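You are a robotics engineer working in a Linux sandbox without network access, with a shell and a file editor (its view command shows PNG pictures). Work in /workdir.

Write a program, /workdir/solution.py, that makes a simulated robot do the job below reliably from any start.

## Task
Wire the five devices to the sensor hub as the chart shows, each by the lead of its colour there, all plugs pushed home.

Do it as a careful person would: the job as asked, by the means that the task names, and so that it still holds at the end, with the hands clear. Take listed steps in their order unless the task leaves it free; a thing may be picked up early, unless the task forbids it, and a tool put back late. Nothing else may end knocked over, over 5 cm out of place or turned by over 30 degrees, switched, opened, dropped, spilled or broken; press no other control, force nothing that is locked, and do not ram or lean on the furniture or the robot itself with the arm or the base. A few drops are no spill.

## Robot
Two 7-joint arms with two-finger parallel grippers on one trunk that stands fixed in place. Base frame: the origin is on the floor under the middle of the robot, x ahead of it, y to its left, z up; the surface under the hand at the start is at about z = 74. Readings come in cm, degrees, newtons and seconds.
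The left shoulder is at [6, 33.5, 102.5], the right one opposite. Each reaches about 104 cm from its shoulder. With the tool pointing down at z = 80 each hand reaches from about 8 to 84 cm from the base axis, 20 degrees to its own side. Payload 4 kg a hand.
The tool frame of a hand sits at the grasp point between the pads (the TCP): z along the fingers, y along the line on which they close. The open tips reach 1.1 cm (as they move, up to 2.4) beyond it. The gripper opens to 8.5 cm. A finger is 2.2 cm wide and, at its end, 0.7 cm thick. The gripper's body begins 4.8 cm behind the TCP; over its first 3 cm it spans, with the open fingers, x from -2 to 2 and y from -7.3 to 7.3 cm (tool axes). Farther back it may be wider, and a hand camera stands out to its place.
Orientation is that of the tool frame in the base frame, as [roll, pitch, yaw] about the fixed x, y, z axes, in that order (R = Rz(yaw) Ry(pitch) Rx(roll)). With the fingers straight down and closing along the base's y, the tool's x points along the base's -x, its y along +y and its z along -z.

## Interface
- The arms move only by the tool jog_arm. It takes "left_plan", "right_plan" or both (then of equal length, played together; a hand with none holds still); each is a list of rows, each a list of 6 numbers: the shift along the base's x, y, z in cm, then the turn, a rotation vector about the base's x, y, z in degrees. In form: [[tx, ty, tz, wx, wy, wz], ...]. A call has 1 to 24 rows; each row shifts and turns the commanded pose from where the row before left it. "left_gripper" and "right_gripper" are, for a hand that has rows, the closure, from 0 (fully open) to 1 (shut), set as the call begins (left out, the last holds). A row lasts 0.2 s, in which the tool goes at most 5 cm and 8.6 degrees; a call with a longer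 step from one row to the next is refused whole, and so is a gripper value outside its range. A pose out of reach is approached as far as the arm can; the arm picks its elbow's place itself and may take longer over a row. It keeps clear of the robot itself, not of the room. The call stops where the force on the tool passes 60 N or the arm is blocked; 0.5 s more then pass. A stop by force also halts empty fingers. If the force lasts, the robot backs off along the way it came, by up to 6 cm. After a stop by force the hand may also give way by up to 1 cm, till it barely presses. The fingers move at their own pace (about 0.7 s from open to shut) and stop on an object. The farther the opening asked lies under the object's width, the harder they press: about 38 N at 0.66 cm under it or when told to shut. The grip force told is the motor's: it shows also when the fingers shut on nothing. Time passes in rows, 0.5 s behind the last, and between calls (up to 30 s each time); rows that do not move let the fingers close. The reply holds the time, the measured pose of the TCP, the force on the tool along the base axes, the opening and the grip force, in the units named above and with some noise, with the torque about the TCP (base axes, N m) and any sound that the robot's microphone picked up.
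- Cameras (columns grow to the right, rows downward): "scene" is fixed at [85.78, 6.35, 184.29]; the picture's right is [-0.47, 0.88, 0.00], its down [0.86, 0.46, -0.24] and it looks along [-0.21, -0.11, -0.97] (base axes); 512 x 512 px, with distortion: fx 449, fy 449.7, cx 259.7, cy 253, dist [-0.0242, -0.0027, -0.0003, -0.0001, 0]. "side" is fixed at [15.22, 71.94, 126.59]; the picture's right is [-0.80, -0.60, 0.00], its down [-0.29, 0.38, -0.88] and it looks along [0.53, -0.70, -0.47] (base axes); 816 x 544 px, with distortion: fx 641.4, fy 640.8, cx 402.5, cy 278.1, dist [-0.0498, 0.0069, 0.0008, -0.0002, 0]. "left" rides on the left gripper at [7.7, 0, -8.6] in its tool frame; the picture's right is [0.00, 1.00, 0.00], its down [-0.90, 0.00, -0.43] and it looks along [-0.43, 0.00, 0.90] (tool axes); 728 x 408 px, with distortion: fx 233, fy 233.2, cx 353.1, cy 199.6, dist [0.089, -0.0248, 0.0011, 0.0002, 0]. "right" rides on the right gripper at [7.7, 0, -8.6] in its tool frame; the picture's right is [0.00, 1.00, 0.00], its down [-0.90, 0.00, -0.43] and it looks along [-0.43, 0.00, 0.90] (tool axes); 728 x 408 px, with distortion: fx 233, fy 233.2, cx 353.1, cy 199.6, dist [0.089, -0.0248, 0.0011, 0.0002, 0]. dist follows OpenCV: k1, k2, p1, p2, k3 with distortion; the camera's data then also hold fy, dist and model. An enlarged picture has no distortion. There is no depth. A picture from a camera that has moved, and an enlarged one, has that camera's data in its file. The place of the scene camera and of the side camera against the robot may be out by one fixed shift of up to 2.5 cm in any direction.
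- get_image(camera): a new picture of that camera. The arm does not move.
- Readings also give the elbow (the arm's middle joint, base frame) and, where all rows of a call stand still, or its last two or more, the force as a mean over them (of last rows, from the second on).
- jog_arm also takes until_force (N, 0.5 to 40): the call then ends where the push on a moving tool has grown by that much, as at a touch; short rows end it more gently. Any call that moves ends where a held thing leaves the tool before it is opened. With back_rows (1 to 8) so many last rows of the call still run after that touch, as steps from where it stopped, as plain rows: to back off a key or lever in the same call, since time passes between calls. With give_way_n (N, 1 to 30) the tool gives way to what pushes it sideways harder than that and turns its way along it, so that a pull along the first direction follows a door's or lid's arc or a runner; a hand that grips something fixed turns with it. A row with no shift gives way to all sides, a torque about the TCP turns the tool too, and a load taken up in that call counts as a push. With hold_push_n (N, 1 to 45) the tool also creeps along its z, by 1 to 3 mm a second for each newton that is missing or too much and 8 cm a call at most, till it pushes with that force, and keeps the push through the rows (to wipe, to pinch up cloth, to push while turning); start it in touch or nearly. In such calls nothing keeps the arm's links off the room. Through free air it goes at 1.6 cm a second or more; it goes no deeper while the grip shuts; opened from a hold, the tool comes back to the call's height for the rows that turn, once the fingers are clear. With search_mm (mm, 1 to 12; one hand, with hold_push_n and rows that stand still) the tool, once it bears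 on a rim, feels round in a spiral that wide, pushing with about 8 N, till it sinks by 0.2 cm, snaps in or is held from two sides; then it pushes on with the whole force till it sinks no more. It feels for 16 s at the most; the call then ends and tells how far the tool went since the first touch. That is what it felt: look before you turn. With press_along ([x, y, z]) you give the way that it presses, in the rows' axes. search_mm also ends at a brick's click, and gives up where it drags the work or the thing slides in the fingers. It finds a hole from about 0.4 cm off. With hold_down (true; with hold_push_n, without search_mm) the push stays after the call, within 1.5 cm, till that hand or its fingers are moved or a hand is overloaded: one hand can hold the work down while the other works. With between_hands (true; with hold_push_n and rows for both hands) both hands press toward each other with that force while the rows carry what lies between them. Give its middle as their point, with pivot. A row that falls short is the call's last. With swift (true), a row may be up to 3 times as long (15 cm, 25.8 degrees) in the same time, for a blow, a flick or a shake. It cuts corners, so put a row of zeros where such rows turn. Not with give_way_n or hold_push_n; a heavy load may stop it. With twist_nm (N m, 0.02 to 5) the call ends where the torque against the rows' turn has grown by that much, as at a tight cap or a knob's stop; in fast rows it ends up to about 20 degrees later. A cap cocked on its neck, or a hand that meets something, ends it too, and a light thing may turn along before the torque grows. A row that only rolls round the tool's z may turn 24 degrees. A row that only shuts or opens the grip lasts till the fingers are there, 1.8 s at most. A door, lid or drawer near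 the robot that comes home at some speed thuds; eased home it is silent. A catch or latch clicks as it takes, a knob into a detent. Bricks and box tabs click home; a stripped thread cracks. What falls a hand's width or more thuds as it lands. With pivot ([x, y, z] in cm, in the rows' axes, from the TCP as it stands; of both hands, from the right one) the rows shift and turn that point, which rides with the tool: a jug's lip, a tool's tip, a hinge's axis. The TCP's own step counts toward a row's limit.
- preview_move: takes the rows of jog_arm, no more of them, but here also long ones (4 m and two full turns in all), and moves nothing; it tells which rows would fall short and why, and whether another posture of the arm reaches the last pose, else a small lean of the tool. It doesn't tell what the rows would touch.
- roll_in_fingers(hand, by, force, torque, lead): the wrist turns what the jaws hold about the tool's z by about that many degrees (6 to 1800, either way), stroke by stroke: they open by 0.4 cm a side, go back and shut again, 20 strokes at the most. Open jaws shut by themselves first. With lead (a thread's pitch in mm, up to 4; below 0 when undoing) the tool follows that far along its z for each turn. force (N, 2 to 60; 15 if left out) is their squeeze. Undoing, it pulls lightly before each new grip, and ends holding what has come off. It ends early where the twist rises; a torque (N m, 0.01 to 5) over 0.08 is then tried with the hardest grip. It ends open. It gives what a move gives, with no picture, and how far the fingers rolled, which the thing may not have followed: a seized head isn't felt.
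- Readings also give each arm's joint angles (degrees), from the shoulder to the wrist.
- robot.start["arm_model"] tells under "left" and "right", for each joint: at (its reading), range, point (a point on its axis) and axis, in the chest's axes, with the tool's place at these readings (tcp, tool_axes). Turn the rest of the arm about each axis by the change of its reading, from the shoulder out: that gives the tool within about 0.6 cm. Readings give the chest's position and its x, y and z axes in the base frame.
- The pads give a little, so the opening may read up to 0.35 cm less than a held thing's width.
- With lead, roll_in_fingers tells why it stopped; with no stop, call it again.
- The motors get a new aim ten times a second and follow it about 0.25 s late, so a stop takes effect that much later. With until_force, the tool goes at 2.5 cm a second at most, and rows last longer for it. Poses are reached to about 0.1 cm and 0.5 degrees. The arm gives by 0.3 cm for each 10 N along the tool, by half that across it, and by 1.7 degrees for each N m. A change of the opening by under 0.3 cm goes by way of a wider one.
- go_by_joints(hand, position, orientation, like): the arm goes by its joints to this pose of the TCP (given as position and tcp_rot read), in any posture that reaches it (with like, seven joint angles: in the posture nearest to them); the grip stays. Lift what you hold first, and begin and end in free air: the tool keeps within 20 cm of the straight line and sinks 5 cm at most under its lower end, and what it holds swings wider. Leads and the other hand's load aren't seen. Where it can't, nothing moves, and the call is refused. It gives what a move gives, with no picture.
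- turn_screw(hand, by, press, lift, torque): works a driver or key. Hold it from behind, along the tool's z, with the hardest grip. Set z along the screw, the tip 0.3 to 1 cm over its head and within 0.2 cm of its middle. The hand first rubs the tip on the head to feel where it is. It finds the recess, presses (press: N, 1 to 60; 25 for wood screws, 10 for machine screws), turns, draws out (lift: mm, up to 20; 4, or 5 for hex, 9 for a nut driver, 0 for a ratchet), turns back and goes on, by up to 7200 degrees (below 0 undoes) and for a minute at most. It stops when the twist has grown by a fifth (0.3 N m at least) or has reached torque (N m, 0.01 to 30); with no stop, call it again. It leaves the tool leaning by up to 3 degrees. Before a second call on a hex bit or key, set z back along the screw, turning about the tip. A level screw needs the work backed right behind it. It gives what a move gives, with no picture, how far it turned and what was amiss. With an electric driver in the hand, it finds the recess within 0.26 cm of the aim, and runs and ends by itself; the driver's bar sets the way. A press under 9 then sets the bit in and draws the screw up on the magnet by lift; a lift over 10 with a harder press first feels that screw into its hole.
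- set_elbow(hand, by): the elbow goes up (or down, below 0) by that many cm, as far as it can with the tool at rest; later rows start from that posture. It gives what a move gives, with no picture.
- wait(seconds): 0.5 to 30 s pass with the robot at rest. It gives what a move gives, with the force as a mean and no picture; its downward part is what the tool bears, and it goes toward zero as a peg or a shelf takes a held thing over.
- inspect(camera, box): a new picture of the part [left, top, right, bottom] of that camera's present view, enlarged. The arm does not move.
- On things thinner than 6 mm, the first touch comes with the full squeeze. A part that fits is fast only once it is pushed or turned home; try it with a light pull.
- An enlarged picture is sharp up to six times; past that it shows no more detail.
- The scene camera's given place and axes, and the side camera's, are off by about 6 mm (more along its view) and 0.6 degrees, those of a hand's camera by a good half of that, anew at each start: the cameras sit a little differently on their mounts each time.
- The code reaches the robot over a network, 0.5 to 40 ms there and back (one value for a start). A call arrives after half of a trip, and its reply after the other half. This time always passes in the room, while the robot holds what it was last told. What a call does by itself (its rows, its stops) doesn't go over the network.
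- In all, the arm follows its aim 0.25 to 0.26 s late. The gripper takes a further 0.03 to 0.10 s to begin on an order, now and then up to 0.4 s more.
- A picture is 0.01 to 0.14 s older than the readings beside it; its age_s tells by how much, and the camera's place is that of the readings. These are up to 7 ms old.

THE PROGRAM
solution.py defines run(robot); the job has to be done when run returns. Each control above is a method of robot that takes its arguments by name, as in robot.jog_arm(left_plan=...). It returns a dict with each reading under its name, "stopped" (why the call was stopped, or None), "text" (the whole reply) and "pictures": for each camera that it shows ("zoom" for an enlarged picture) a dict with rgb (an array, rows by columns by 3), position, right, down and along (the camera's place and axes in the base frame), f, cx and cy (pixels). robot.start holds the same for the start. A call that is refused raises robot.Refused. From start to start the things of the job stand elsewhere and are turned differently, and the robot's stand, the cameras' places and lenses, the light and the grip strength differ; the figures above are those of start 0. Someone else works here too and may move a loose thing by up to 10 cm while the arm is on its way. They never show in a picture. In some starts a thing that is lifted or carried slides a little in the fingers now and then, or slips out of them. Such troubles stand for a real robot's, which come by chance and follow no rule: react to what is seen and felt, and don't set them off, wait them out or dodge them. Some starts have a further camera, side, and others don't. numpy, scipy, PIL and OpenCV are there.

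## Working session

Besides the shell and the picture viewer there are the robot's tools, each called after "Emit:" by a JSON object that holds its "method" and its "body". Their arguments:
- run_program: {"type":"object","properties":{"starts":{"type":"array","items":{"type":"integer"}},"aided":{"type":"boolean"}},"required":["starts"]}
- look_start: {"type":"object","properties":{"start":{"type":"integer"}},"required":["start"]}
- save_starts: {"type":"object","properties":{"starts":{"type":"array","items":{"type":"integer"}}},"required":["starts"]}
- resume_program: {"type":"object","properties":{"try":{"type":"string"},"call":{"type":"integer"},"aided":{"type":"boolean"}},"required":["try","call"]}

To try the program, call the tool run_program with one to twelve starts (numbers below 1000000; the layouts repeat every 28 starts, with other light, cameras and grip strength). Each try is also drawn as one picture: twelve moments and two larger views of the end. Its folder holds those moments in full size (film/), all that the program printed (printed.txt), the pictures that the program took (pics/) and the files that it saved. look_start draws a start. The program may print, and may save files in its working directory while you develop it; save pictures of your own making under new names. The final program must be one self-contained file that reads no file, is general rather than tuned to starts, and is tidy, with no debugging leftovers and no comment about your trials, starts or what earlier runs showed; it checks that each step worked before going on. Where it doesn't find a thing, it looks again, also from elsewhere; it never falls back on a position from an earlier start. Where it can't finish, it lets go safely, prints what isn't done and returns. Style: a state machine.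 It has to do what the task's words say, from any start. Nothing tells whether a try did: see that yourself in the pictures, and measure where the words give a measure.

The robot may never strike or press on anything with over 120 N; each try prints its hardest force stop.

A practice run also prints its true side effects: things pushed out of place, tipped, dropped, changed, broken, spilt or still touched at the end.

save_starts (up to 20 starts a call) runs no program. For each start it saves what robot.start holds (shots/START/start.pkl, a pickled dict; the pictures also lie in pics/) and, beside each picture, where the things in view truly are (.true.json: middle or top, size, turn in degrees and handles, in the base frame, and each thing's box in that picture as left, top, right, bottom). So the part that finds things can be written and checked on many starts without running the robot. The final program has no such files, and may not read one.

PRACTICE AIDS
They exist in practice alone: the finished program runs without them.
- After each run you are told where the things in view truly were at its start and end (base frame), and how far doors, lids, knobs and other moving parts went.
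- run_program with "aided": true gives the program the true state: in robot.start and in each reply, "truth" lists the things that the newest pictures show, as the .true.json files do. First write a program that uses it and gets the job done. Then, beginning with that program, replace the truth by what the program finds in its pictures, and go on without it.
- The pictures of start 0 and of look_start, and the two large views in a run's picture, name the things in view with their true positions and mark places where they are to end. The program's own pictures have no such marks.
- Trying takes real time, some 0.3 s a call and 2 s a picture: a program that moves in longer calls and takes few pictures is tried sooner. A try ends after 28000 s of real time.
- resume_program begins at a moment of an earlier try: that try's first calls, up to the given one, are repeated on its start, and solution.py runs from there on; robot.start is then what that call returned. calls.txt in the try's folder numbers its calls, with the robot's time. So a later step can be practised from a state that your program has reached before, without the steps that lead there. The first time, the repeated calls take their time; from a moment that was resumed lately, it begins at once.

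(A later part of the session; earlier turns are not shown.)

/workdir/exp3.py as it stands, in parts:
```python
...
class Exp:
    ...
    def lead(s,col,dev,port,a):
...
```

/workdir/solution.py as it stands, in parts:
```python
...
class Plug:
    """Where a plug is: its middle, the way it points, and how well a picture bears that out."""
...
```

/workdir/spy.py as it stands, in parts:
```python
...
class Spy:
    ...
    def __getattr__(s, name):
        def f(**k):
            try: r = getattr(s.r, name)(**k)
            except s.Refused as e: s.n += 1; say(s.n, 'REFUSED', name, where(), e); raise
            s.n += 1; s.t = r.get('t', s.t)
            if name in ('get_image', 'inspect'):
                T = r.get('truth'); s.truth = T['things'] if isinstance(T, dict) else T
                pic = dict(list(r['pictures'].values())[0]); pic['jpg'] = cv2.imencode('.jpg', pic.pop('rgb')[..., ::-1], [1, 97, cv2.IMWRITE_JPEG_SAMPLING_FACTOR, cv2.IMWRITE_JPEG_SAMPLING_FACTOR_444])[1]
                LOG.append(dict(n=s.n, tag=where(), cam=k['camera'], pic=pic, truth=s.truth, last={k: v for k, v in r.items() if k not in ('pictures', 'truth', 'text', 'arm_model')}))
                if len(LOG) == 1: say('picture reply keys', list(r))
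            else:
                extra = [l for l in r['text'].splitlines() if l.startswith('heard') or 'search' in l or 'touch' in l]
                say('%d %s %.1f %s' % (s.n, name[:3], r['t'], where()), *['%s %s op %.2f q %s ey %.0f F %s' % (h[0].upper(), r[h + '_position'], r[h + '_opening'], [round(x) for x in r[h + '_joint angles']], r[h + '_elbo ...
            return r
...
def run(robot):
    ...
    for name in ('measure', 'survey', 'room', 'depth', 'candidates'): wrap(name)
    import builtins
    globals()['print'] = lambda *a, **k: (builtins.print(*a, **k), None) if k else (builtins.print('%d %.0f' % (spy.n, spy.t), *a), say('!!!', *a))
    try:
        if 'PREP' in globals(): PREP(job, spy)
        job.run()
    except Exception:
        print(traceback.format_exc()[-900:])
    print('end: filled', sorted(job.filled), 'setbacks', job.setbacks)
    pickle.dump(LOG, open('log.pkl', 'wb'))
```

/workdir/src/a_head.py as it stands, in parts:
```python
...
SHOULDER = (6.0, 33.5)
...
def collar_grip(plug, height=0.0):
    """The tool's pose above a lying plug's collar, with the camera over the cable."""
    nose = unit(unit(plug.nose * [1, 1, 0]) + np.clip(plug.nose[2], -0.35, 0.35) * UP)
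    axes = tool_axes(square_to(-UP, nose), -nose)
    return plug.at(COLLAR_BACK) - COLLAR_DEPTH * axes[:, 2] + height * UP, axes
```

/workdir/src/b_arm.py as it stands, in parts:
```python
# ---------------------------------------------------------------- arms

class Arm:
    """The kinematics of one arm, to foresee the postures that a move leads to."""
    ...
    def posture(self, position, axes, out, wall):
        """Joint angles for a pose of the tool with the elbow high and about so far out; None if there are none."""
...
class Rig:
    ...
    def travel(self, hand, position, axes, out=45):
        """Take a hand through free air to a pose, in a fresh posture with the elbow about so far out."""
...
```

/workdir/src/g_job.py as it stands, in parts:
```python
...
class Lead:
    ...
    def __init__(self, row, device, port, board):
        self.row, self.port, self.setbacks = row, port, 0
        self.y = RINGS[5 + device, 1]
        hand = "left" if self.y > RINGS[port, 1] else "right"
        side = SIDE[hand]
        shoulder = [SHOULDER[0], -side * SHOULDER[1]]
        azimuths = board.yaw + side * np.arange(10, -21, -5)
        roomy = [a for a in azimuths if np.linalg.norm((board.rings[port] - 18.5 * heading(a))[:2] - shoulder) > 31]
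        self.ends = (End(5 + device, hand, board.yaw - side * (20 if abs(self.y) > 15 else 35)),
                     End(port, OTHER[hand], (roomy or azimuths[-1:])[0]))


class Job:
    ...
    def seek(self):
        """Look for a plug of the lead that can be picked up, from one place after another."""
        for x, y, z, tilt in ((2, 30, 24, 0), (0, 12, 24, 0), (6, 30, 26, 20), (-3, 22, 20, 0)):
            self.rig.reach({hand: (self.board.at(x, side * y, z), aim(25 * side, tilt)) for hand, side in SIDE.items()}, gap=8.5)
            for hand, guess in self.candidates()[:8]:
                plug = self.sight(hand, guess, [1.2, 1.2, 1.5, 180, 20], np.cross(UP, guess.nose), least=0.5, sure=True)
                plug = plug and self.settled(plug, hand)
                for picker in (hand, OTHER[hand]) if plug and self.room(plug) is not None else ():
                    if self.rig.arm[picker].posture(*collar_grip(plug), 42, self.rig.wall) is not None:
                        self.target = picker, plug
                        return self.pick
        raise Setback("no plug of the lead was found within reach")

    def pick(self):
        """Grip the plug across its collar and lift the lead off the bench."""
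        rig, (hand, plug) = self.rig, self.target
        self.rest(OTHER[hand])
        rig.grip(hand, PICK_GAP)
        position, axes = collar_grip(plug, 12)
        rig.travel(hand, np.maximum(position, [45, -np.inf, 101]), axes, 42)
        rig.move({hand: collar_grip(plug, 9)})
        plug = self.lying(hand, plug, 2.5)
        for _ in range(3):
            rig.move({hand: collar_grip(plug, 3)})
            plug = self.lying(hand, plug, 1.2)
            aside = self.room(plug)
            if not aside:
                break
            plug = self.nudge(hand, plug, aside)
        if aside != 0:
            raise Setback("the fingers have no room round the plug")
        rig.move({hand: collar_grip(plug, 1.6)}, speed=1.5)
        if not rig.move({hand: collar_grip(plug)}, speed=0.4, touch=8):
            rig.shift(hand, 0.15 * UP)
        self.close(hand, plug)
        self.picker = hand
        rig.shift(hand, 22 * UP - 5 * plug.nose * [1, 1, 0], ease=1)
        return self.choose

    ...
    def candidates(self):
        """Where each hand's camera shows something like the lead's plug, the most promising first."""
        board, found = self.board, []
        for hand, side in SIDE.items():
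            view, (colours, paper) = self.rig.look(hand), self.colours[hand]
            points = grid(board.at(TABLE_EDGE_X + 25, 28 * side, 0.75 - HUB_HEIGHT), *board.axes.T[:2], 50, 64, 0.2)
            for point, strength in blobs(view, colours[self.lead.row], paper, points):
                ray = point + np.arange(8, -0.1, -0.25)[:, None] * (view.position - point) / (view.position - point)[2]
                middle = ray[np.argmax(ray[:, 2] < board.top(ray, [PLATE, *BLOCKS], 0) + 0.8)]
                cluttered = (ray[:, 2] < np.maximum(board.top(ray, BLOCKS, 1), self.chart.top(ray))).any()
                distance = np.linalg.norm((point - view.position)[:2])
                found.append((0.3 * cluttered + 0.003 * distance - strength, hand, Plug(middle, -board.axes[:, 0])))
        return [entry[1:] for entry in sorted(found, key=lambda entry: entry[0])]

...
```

```bash
cd /workdir; cut -c1-235 runs/016_start3/log.txt | sed -n '1,26p;104,190p'
```

```text
picture reply keys ['stopped', 'text', 'taken', 'truth', 'pictures']
2 jog 3.5 survey:826 L [50.71, 11.49, 100.21] op 8.51 q [13, 29, -20, 78, 10, 75, 141] ey 29 F [0, 0, 1] R [50.85, -12.55, 100.48] op 8.53 q [-10, 43, -68, 77, 39, 85, 120] ey -38 F [0, -1, 0] 
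7 jog 5.2 survey:826 L [51.12, 12.19, 92.25] op 8.51 q [-15, 34, -33, 99, -16, 46, 164] ey 40 F [0, 1, -1] R [50.91, -13.8, 92.42] op 8.53 q [-36, 56, -77, 98, 34, 52, 121] ey -54 F [-2, 1, 1] 
12 jog 7.1 survey:826 L [51.06, 13.62, 92.51] op 8.51 q [28, 26, -3, 99, 18, 48, 112] ey 24 F [-1, -2, 0] R [51.14, -14.46, 92.05] op 8.53 q [-4, 36, -53, 99, 49, 61, 87] ey -36 F [0, 0, 0] 
17 jog 13.7 survey:830 L [57.38, 11.41, 105.88] op 8.51 q [36, 13, 1, 106, 49, 33, 109] ey 28 F [0, 0, 0] R [56.82, -12.55, 105.79] op 8.53 q [-9, 20, -57, 107, 70, 47, 94] ey -36 F [-1, 0, 0] 
BOARD [47.85 -2.4  78.19] -0.13784474259270207 {'left': array([ 0.41, -0.17,  0.59,  0.29,  0.34, -0.12]), 'right': array([ 0.08, -0.3 ,  0.35,  0.21, -0.01,  0.01])} [76.85  2.65 87.59 10.78] [(2, np.float64(0.0), np.int64(4)), (3, np
       [ 37.,  39.,  42.],
       [173., 149.,  31.],
       [ 43., 113.,  65.],
       [176.,  87.,  34.]]), array([177., 179., 174.])), 'right': (array([[ 94., 100., 107.],
       [ 33.,  35.,  37.],
       [159., 136.,  27.],
       [ 39., 103.,  58.],
       [163.,  80.,  30.]]), array([163., 164., 158.]))}
20 jog 20.4 seek:861 L [49.44, 27.46, 102.39] op 8.51 q [-1, 19, -11, 88, 4, 73, 144] ey 34 F [0, -1, 0] R [49.62, -32.49, 102.6] op 8.53 q [-39, 32, -66, 86, 30, 81, 127] ey -48 F [0, 0, 1] 
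    candidates [('l', [74.0, 31.0]), ('l', [42.0, 26.0]), ('l', [46.0, 27.0]), ('l', [55.0, 28.0]), ('l', [58.0, 28.0]), ('l', [48.0, 27.0]), ('l', [52.0, 27.0]), ('l', [69.0, 19.0])]
  23 fit seek:863>sight:1059 l yellow score 0.76 col yellow at [74.61 30.45 74.65] nose [ 0.99  0.13 -0.  ] moved [ 0.29 -0.08  0.02] err [-0.09  0.05 -0.05] cpu 0.9
    room 0
24 jog 22.7 pick:874>rest:1147 R [49.84, -32.48, 102.09] op 8.53 q [-39, 33, -65, 86, 30, 80, 127] ey -48 F [0, 0, -1] 
25 jog 24.0 pick:875 L [49.47, 27.44, 102.37] op 3.15 q [-1, 20, -11, 87, 4, 74, 144] ey 34 F [0, 0, 0] 
!!! pick: a place is out of the left hand's reach
26 wai 25.3 recover:1035 
27 jog 26.7 recover:1042 L [49.44, 27.49, 107.39] op 3.15 q [-1, 18, -12, 80, 3, 82, 145] ey 34 F [1, 0, -1] 
28 jog 27.6 recover:1043 L [49.44, 27.49, 107.36] op 3.15 q [-1, 18, -12, 80, 3, 82, 145] ey 34 F [1, 0, 0] 
29 jog 28.7 recover:1042 R [49.94, -32.63, 107.12] op 8.53 q [-39, 31, -67, 79, 28, 88, 129] ey -47 F [0, 0, 0] 
30 jog 29.6 recover:1043 R [49.94, -32.64, 107.09] op 8.53 q [-39, 31, -67, 79, 28, 88, 129] ey -47 F [0, 0, 0] 
102 jog 97.3 pick:875 L [49.75, 27.42, 102.19] op 3.19 q [-2, 20, -12, 87, 4, 73, 144] ey 34 F [0, 0, 0] 
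!!! pick: a place is out of the left hand's reach
103 wai 98.6 recover:1035 
104 jog 100.0 recover:1042 L [49.8, 27.58, 107.25] op 3.19 q [-2, 19, -12, 80, 4, 82, 144] ey 34 F [0, 0, 0] 
105 jog 100.9 recover:1043 L [49.8, 27.59, 107.21] op 3.19 q [-2, 19, -12, 80, 4, 82, 144] ey 34 F [0, 1, 0] 
106 jog 102.2 recover:1042 R [50.01, -32.49, 107.18] op 8.53 q [-39, 31, -68, 79, 28, 88, 129] ey -47 F [-1, 0, 1] 
107 jog 103.1 recover:1043 R [50.01, -32.5, 107.15] op 8.53 q [-39, 31, -68, 79, 28, 88, 129] ey -47 F [0, 0, 0] 
108 jog 104.3 seek:861 L [49.94, 27.58, 102.26] op 8.51 q [-2, 20, -13, 86, 5, 74, 144] ey 34 F [1, 1, 0] R [49.56, -32.36, 102.12] op 8.53 q [-39, 33, -66, 86, 30, 80, 126] ey -48 F [0, 0, 0] 
    candidates [('r', [41.0, -36.0]), ('r', [74.0, -29.0]), ('l', [80.0, -3.0]), ('r', [82.0, -3.0]), ('r', [82.0, 2.0]), ('l', [84.0, 58.0])]
  111 fit seek:863>sight:1059 r green score 0.69 col green at [ 40.29 -36.56  74.55] nose [-1.   -0.07  0.  ] moved [-0.88 -0.18 -0.09] err [-0.01  0.14 -0.15] cpu 0.9
    room 0
112 jog 106.6 pick:874>rest:1147 L [49.93, 27.57, 102.25] op 8.51 q [-2, 20, -13, 86, 5, 74, 144] ey 34 F [0, -1, 1] 
113 jog 108.0 pick:875 R [49.55, -32.31, 102.16] op 3.18 q [-39, 33, -66, 87, 30, 80, 126] ey -48 F [-1, 0, 0] 
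114 go_ 115.5 pick:877 R [44.96, -36.61, 100.98] op 3.18 q [-38, 18, -43, 97, 13, 70, -4] ey -41 F [0, 0, 0] 
115 jog 117.0 pick:878 R [38.51, -36.46, 85.47] op 3.18 q [-33, 24, -35, 124, 22, 38, -14] ey -43 F [0, 0, 0] 
  116 fit pick:879>lying:1086 r green score 0.72 col green at [ 40.48 -36.7   74.62] nose [-1.   -0.07 -0.  ] moved [ 0.18 -0.15 -0.01] err [ 0.18  0.   -0.08] cpu 0.9
117 jog 119.1 pick:881 R [39.07, -36.9, 79.49] op 3.18 q [-27, 33, -28, 126, 32, 28, -22] ey -44 F [-1, 0, 0] 
  118 fit pick:882>lying:1086 r green score 0.73 col green at [ 40.51 -36.69  74.68] nose [-1.   -0.07 -0.01] moved [0.03 0.   0.04] err [ 0.21  0.01 -0.02] cpu 1.0
    room 0
119 jog 121.0 pick:889 R [38.81, -36.83, 77.93] op 3.18 q [-25, 34, -25, 127, 34, 25, -24] ey -44 F [-1, 0, 0] 
120 jog 122.5 pick:890 R [38.83, -36.91, 76.56] op 3.18 q [-23, 36, -22, 128, 36, 22, -25] ey -43 F [0, 0, 0] 
121 jog 123.7 pick:892>close:1136 R [38.82, -36.91, 76.56] op 1.73 q [-23, 36, -22, 128, 36, 22, -25] ey -43 F [0, 0, 0] 
122 jog 125.8 pick:894 R [43.74, -36.8, 98.27] op 1.73 q [-38, 18, -42, 102, 14, 65, -4] ey -41 F [-1, 0, 0] 
123 jog 129.0 hand_over:902 R [49.96, -32.14, 119.19] op 1.73 q [-36, 25, -44, 58, -3, 102, -6] ey -44 F [0, -1, 0] 
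  124 fit hand_over:904>measure:1109 r green score 0.69 col green at [ 51.64 -31.51 117.33] nose [-1.    0.01  0.01] moved [ 0.01 -0.13 -0.08] err [ 0.14 -0.01 -0.17] cpu 1.0
    held tip [-1.11  0.    1.96] nose [-1. -0.  0.]
125 jog 131.1 hand_over:907 L [49.94, 27.58, 102.25] op 3.99 q [-2, 20, -13, 87, 4, 74, 144] ey 34 F [0, 0, -1] 
126 go_ 135.1 hand_over:908 L [47.14, 14.51, 127.49] op 3.99 q [-34, 20, -79, 59, 12, 92, 146] ey 42 F [1, 0, 1] 
127 jog 138.8 hand_over:909 R [47.36, -2.44, 119.8] op 1.73 q [-48, 37, -82, 99, -36, 42, 67] ey -52 F [1, 0, 0] 
  128 fit hand_over:910>measure:1109 r green score 0.76 col green at [ 48.16  -0.15 120.55] nose [-0.37 -0.28 -0.88] moved [ 0.02 -0.02 -0.09] err [ 0.06  0.15 -0.05] cpu 0.9
    held tip [-1.19  0.    1.97] nose [-1. -0.  0.]
129 jog 141.1 hand_over:914>approach:1194 L [47.03, 2.39, 127.59] op 3.99 q [-3, 24, -68, 51, 23, 93, 131] ey 35 F [0, 0, 0] 
  130 fit hand_over:915>sight:1059 l green score 0.58 col green at [ 48.13  -0.3  120.58] nose [-0.38 -0.3  -0.88] moved [ 0.02 -0.16  0.01] err [ 0.03 -0.    0.08] cpu 1.0
131 jog 143.2 hand_over:917>approach:1194 L [48.05, 1.27, 124.55] op 2.99 q [-4, 25, -68, 56, 24, 87, 130] ey 35 F [0, 0, 1] 
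132 jog 144.3 hand_over:918>approach:1194 L [48.46, 0.59, 123.17] op 2.99 q [-3, 26, -67, 58, 24, 85, 129] ey 35 F [-1, -1, 0] 
133 jog 145.5 hand_over:919>close:1136 L [48.46, 0.59, 123.18] op 1.50 q [-3, 26, -67, 58, 24, 85, 129] ey 35 F [1, 0, 0] 
134 jog 146.4 hand_over:920>release:1144 R [47.38, -2.46, 119.78] op 3.22 q [-48, 37, -82, 99, -36, 42, 67] ey -52 F [0, 0, 0] 
135 jog 147.5 hand_over:921 R [46.78, -8.12, 121.69] op 3.16 q [-58, 37, -85, 97, -35, 51, 66] ey -54 F [0, 0, 0] 
136 jog 148.6 catch:934 R [46.77, -8.11, 121.76] op 5.94 q [-58, 37, -85, 97, -35, 52, 66] ey -54 F [0, 0, 0] 
137 go_ 155.2 catch:935 R [51.03, -10.91, 102.97] op 5.94 q [-24, 45, -97, 106, 74, 74, 107] ey -46 F [1, -1, 0] 
  138 fit catch:937>sight:1059 r green score 0.75 col green at [52.75  4.51 95.21] nose [-0.02  0.04 -1.  ] moved [ 0.15 -0.16  0.01] err [-0.05  0.01 -0.09] cpu 1.0
139 jog 157.9 catch:945>approach:1194 R [45.69, 1.06, 97.19] op 5.94 q [-6, 48, -88, 114, 87, 66, 90] ey -37 F [0, 0, 0] 
  140 fit catch:946>calm:1095 r green score 0.79 col green at [52.93  4.63 95.09] nose [-0.05  0.01 -1.  ] moved [ 0.18  0.12 -0.12] err [ 0.13  0.13 -0.21] cpu 0.9
  141 fit catch:946>calm:1095 r green score 0.78 col green at [52.95  4.64 95.09] nose [-0.06  0.   -1.  ] moved [ 0.11  0.08 -0.06] err [ 0.15  0.14 -0.21] cpu 1.0
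142 jog 161.7 catch:947>approach:1194 R [52.49, 4.37, 97.41] op 4.96 q [0, 53, -84, 98, 85, 69, 104] ey -34 F [-1, 0, 0] 
  143 fit catch:948>sight:1059 r green score 0.79 col green at [52.87  4.62 95.06] nose [-0.05  0.   -1.  ] moved [-0.07 -0.01 -0.03] err [ 0.07  0.12 -0.24] cpu 1.0
144 jog 163.6 catch:949>approach:1194 R [52.21, 4.29, 97.18] op 4.96 q [0, 53, -84, 98, 86, 68, 103] ey -35 F [0, 0, 0] 
145 jog 164.7 catch:950>close:1136 R [52.22, 4.29, 97.2] op 1.52 q [0, 53, -84, 98, 86, 68, 103] ey -34 F [0, -1, 0] 
146 jog 166.5 catch:951 L [53.07, 9.21, 104.78] op 1.49 q [-14, 19, -60, 105, 49, 41, 124] ey 37 F [1, 0, 0] R [53.04, -10.71, 101.04] op 1.52 q [-24, 46, -93, 110, 82, 68, 101] ey -46 F [0, 0, -1] 
147 jog 167.9 plug_in:960 L [47.57, 3.53, 98.42] op 1.49 q [3, 21, -52, 114, 63, 36, 104] ey 33 F [0, 0, 0] R [55.79, -13.51, 98.19] op 1.52 q [-35, 58, -98, 111, 84, 61, 130] ey -55 F [0, 0, -2] 
148 jog 169.4 plug_in:964>insert:1209 R [57.18, -12.95, 86.87] op 1.52 q [-30, 68, -86, 116, 102, 56, 120] ey -53 F [0, 1, -1] 
  149 fit plug_in:964>insert:1210 r green score 0.61 col green at [ 57.96 -12.38  84.82] nose [ 0.01  0.01 -1.  ] moved [0.1  0.13 0.06] err [ 0.06  0.02 -0.18] cpu 1.0
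    held tip [1.94 0.   4.55] nose [0.56 0.   0.83]
150 jog 171.6 plug_in:964>insert:1209 R [57.05, -13.01, 85.26] op 1.52 q [-30, 69, -84, 116, 104, 56, 119] ey -53 F [1, -1, -1] 
  151 fit plug_in:964>insert:1210 r green score 0.59 col green at [ 57.83 -12.45  83.23] nose [ 0.    0.01 -1.  ] moved [0.   0.02 0.02] err [ 0.03  0.05 -0.17] cpu 1.0
    held tip [1.89 0.   4.56] nose [0.55 0.   0.83]
152 jog 173.5 plug_in:964>insert:1215 R [57.14, -13.04, 84.71] op 1.52 q [-29, 69, -83, 116, 104, 56, 118] ey -53 F [0, 0, 0] 
153 jog 186.7 plug_in:964>insert:1217 R [57.18, -12.96, 83.02] op 1.52 q [-28, 69, -80, 117, 108, 54, 115] ey -52 F [2, 1, -2] stopped in row 6 (right hand): it sank and bears again, or is held from two sides; the commanded pose is now
    depth 1.40
154 jog 187.7 plug_in:968>release:1144 R [57.16, -12.95, 83.14] op 2.64 q [-28, 69, -80, 117, 108, 54, 115] ey -52 F [0, 0, 0] 
155 jog 189.0 plug_in:970 R [54.31, -14.84, 88.24] op 2.64 q [-34, 63, -86, 121, 99, 54, 118] ey -55 F [0, 1, 0] 
156 set 190.4 plug_in:971 R [54.31, -14.83, 88.22] op 2.64 q [-32, 52, -75, 121, 97, 40, 115] ey -52 F [0, 0, -1] 
157 jog 191.7 plug_in:971 R [52.17, -16.33, 99.31] op 2.64 q [-44, 44, -93, 115, 71, 47, 136] ey -54 F [0, 1, 0] 
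158 jog 193.9 plug_in:973 R [51.29, -32.39, 102.05] op 2.64 q [-47, 38, -84, 94, 46, 77, 128] ey -52 F [0, 0, 1] 
159 jog 195.0 plug_in:963>hover:1199 L [45.79, 1.81, 96.71] op 1.49 q [17, 24, -46, 114, 69, 45, 84] ey 29 F [0, 1, 1] 
160 jog 196.6 plug_in:964>insert:1209 L [47.1, 1.98, 85.93] op 1.49 q [24, 36, -36, 120, 94, 42, 58] ey 23 F [0, 0, 0] 
  161 fit plug_in:964>insert:1210 l green score 0.71 col green at [47.86  1.95 83.24] nose [-0.02 -0.   -1.  ] moved [ 0.09  0.   -0.02] err [0.06 0.15 0.04] cpu 1.1
    held tip [2.58 0.   4.89] nose [ 0.59 -0.    0.81]
162 jog 198.8 plug_in:964>insert:1209 L [47.07, 1.85, 84.6] op 1.49 q [25, 38, -35, 121, 99, 42, 53] ey 23 F [0, 1, 0] 
  163 fit plug_in:964>insert:1210 l green score 0.71 col green at [47.85  1.78 81.92] nose [-0. -0. -1.] moved [ 0.    0.08 -0.  ] err [0.05 0.08 0.02] cpu 1.1
    held tip [2.58 0.   4.9 ] nose [ 0.59 -0.    0.81]
164 jog 200.9 plug_in:964>insert:1215 L [47.09, 1.97, 83.98] op 1.49 q [26, 39, -35, 121, 101, 43, 51] ey 22 F [0, 0, 0] 
165 jog 211.4 plug_in:964>insert:1217 L [47.05, 2.03, 82.55] op 1.51 q [25, 41, -34, 123, 108, 43, 44] ey 22 F [1, -1, 0] stopped in row 6 (left hand): it sank and bears again, or is held from two sides; the commanded pose is now the m
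    depth 1.10
166 jog 212.3 plug_in:968>release:1144 L [47.06, 2.04, 82.66] op 2.57 q [25, 41, -34, 123, 108, 43, 44] ey 22 F [0, 0, 0] 
167 jog 213.7 plug_in:970 L [43.44, 2.93, 87.45] op 2.57 q [25, 32, -37, 127, 98, 41, 50] ey 24 F [0, 0, 0] 
168 jog 214.9 plug_in:971 L [42.6, 3.44, 96.05] op 2.57 q [11, 22, -54, 121, 75, 45, 74] ey 31 F [0, 1, 0] 
!!! Not done: the lead of the chart's row 3, to port 5, is not home.
!!! Not done: the lead of the chart's row 2, to port 1, is not home.
!!! Not done: the lead of the chart's row 1, to port 3, is not home.
!!! Not done: the lead of the chart's row 5, to port 4, is not home.
!!! end: filled [np.int64(1), np.int64(8)] setbacks 8
```

```bash
cd /workdir; python - <<'E'
p='src/g_job.py'; s=open(p).read()
s=s.replace('''                    if self.rig.arm[picker].posture(*collar_grip(plug), 42, self.rig.wall) is not None:
                        self.target = picker, plug
''','''                    if all(self.rig.arm[picker].posture(*pose, 42, self.rig.wall) is not None
                           for pose in (collar_grip(plug), high_above(plug))):
                        self.target = picker, plug
''')
s=s.replace('''        position, axes = collar_grip(plug, 12)
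        rig.travel(hand, np.maximum(position, [45, -np.inf, 101]), axes, 42)
''','''        self.lead.tried.append(plug.middle)
        rig.travel(hand, *high_above(plug), 42)
''')
s=s.replace('''        self.row, self.port, self.setbacks = row, port, 0
''','''        self.row, self.port, self.setbacks, self.tried = row, port, 0, []
''')
s=s.replace('''                distance = np.linalg.norm((point - view.position)[:2])
                found.append((0.3 * cluttered + 0.003 * distance - strength, hand, Plug(middle, -board.axes[:, 0])))
''','''                distance = np.linalg.norm(middle[:2] - [SHOULDER[0], side * SHOULDER[1]])
                tries = sum(np.linalg.norm(middle - place) < 4 for place in self.lead.tried)
                cost = (0.3 * cluttered + 0.003 * np.linalg.norm((point - view.position)[:2])
                        + 0.02 * max(distance - 58, 0) + 0.15 * tries - strength)
                found += [(cost, hand, Plug(middle, -board.axes[:, 0]))] if distance < 74 else []
''')
open(p,'w').write(s)
p='src/a_head.py'; s=open(p).read()
s=s.replace('''

# ---------------------------------------------------------------- arms''','''

def high_above(plug):
    """The pose in free air, well within reach, from which the hand comes down on a lying plug."""
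    position, axes = collar_grip(plug, 12)
    return np.clip(position, [45, -np.inf, 101], [62, np.inf, np.inf]), axes


# ---------------------------------------------------------------- arms''') if '---- arms' in s else s+'''
def high_above(plug):
    """The pose in free air, well within reach, from which the hand comes down on a lying plug."""
    position, axes = collar_grip(plug, 12)
    return np.clip(position, [45, -np.inf, 101], [62, np.inf, np.inf]), axes

'''
open(p,'w').write(s)
E
tail -12 src/a_head.py; head -3 src/b_arm.py; sed -i "s/print('end: filled', sorted(job.filled)/print('end: filled', len(job.filled)/; s/extra = \[l for l in r\['text'\].splitlines() if l.startswith('heard') or 'search' in l or 'touch' in l\]/extra = [l for l in r['text'].splitlines() if l.startswith('heard')]/; s/r\['stopped'\] or ''/(r['stopped'] or '')[:70]/" spy.py; cat src/*.py spy.py > solution.py; python mock2.py 27 3 | cut -c1-200
```

```text
    """The tool's pose above a lying plug's collar, with the camera over the cable."""
    nose = unit(unit(plug.nose * [1, 1, 0]) + np.clip(plug.nose[2], -0.35, 0.35) * UP)
    axes = tool_axes(square_to(-UP, nose), -nose)
    return plug.at(COLLAR_BACK) - COLLAR_DEPTH * axes[:, 2] + height * UP, axes



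def high_above(plug):
    """The pose in free air, well within reach, from which the hand comes down on a lying plug."""
    position, axes = collar_grip(plug, 12)
    return np.clip(position, [45, -np.inf, 101], [62, np.inf, np.inf]), axes

# ---------------------------------------------------------------- arms

class Arm:
27 [43. 12.] t 630 elb 24 go 17 l-speed=-185.8(plug_in:978) r-speed=-95.8(plug_in:978) wall=1.7(survey:832) arms=7.9(catch:958) travelz=17.1(seek:867) cable=12.2(catch:942) nudge=-1.8(pick:893) 
3 [48. -3.] t 610 elb 12 go 17 l-speed=-126.5(plug_in:978) r-speed=-146.0(plug_in:978) wall=1.8(plug_in:967) arms=7.9(catch:958) travelz=16.5(seek:867) cable=12.2(catch:942) nudge=-0.6(pick:893) 
```

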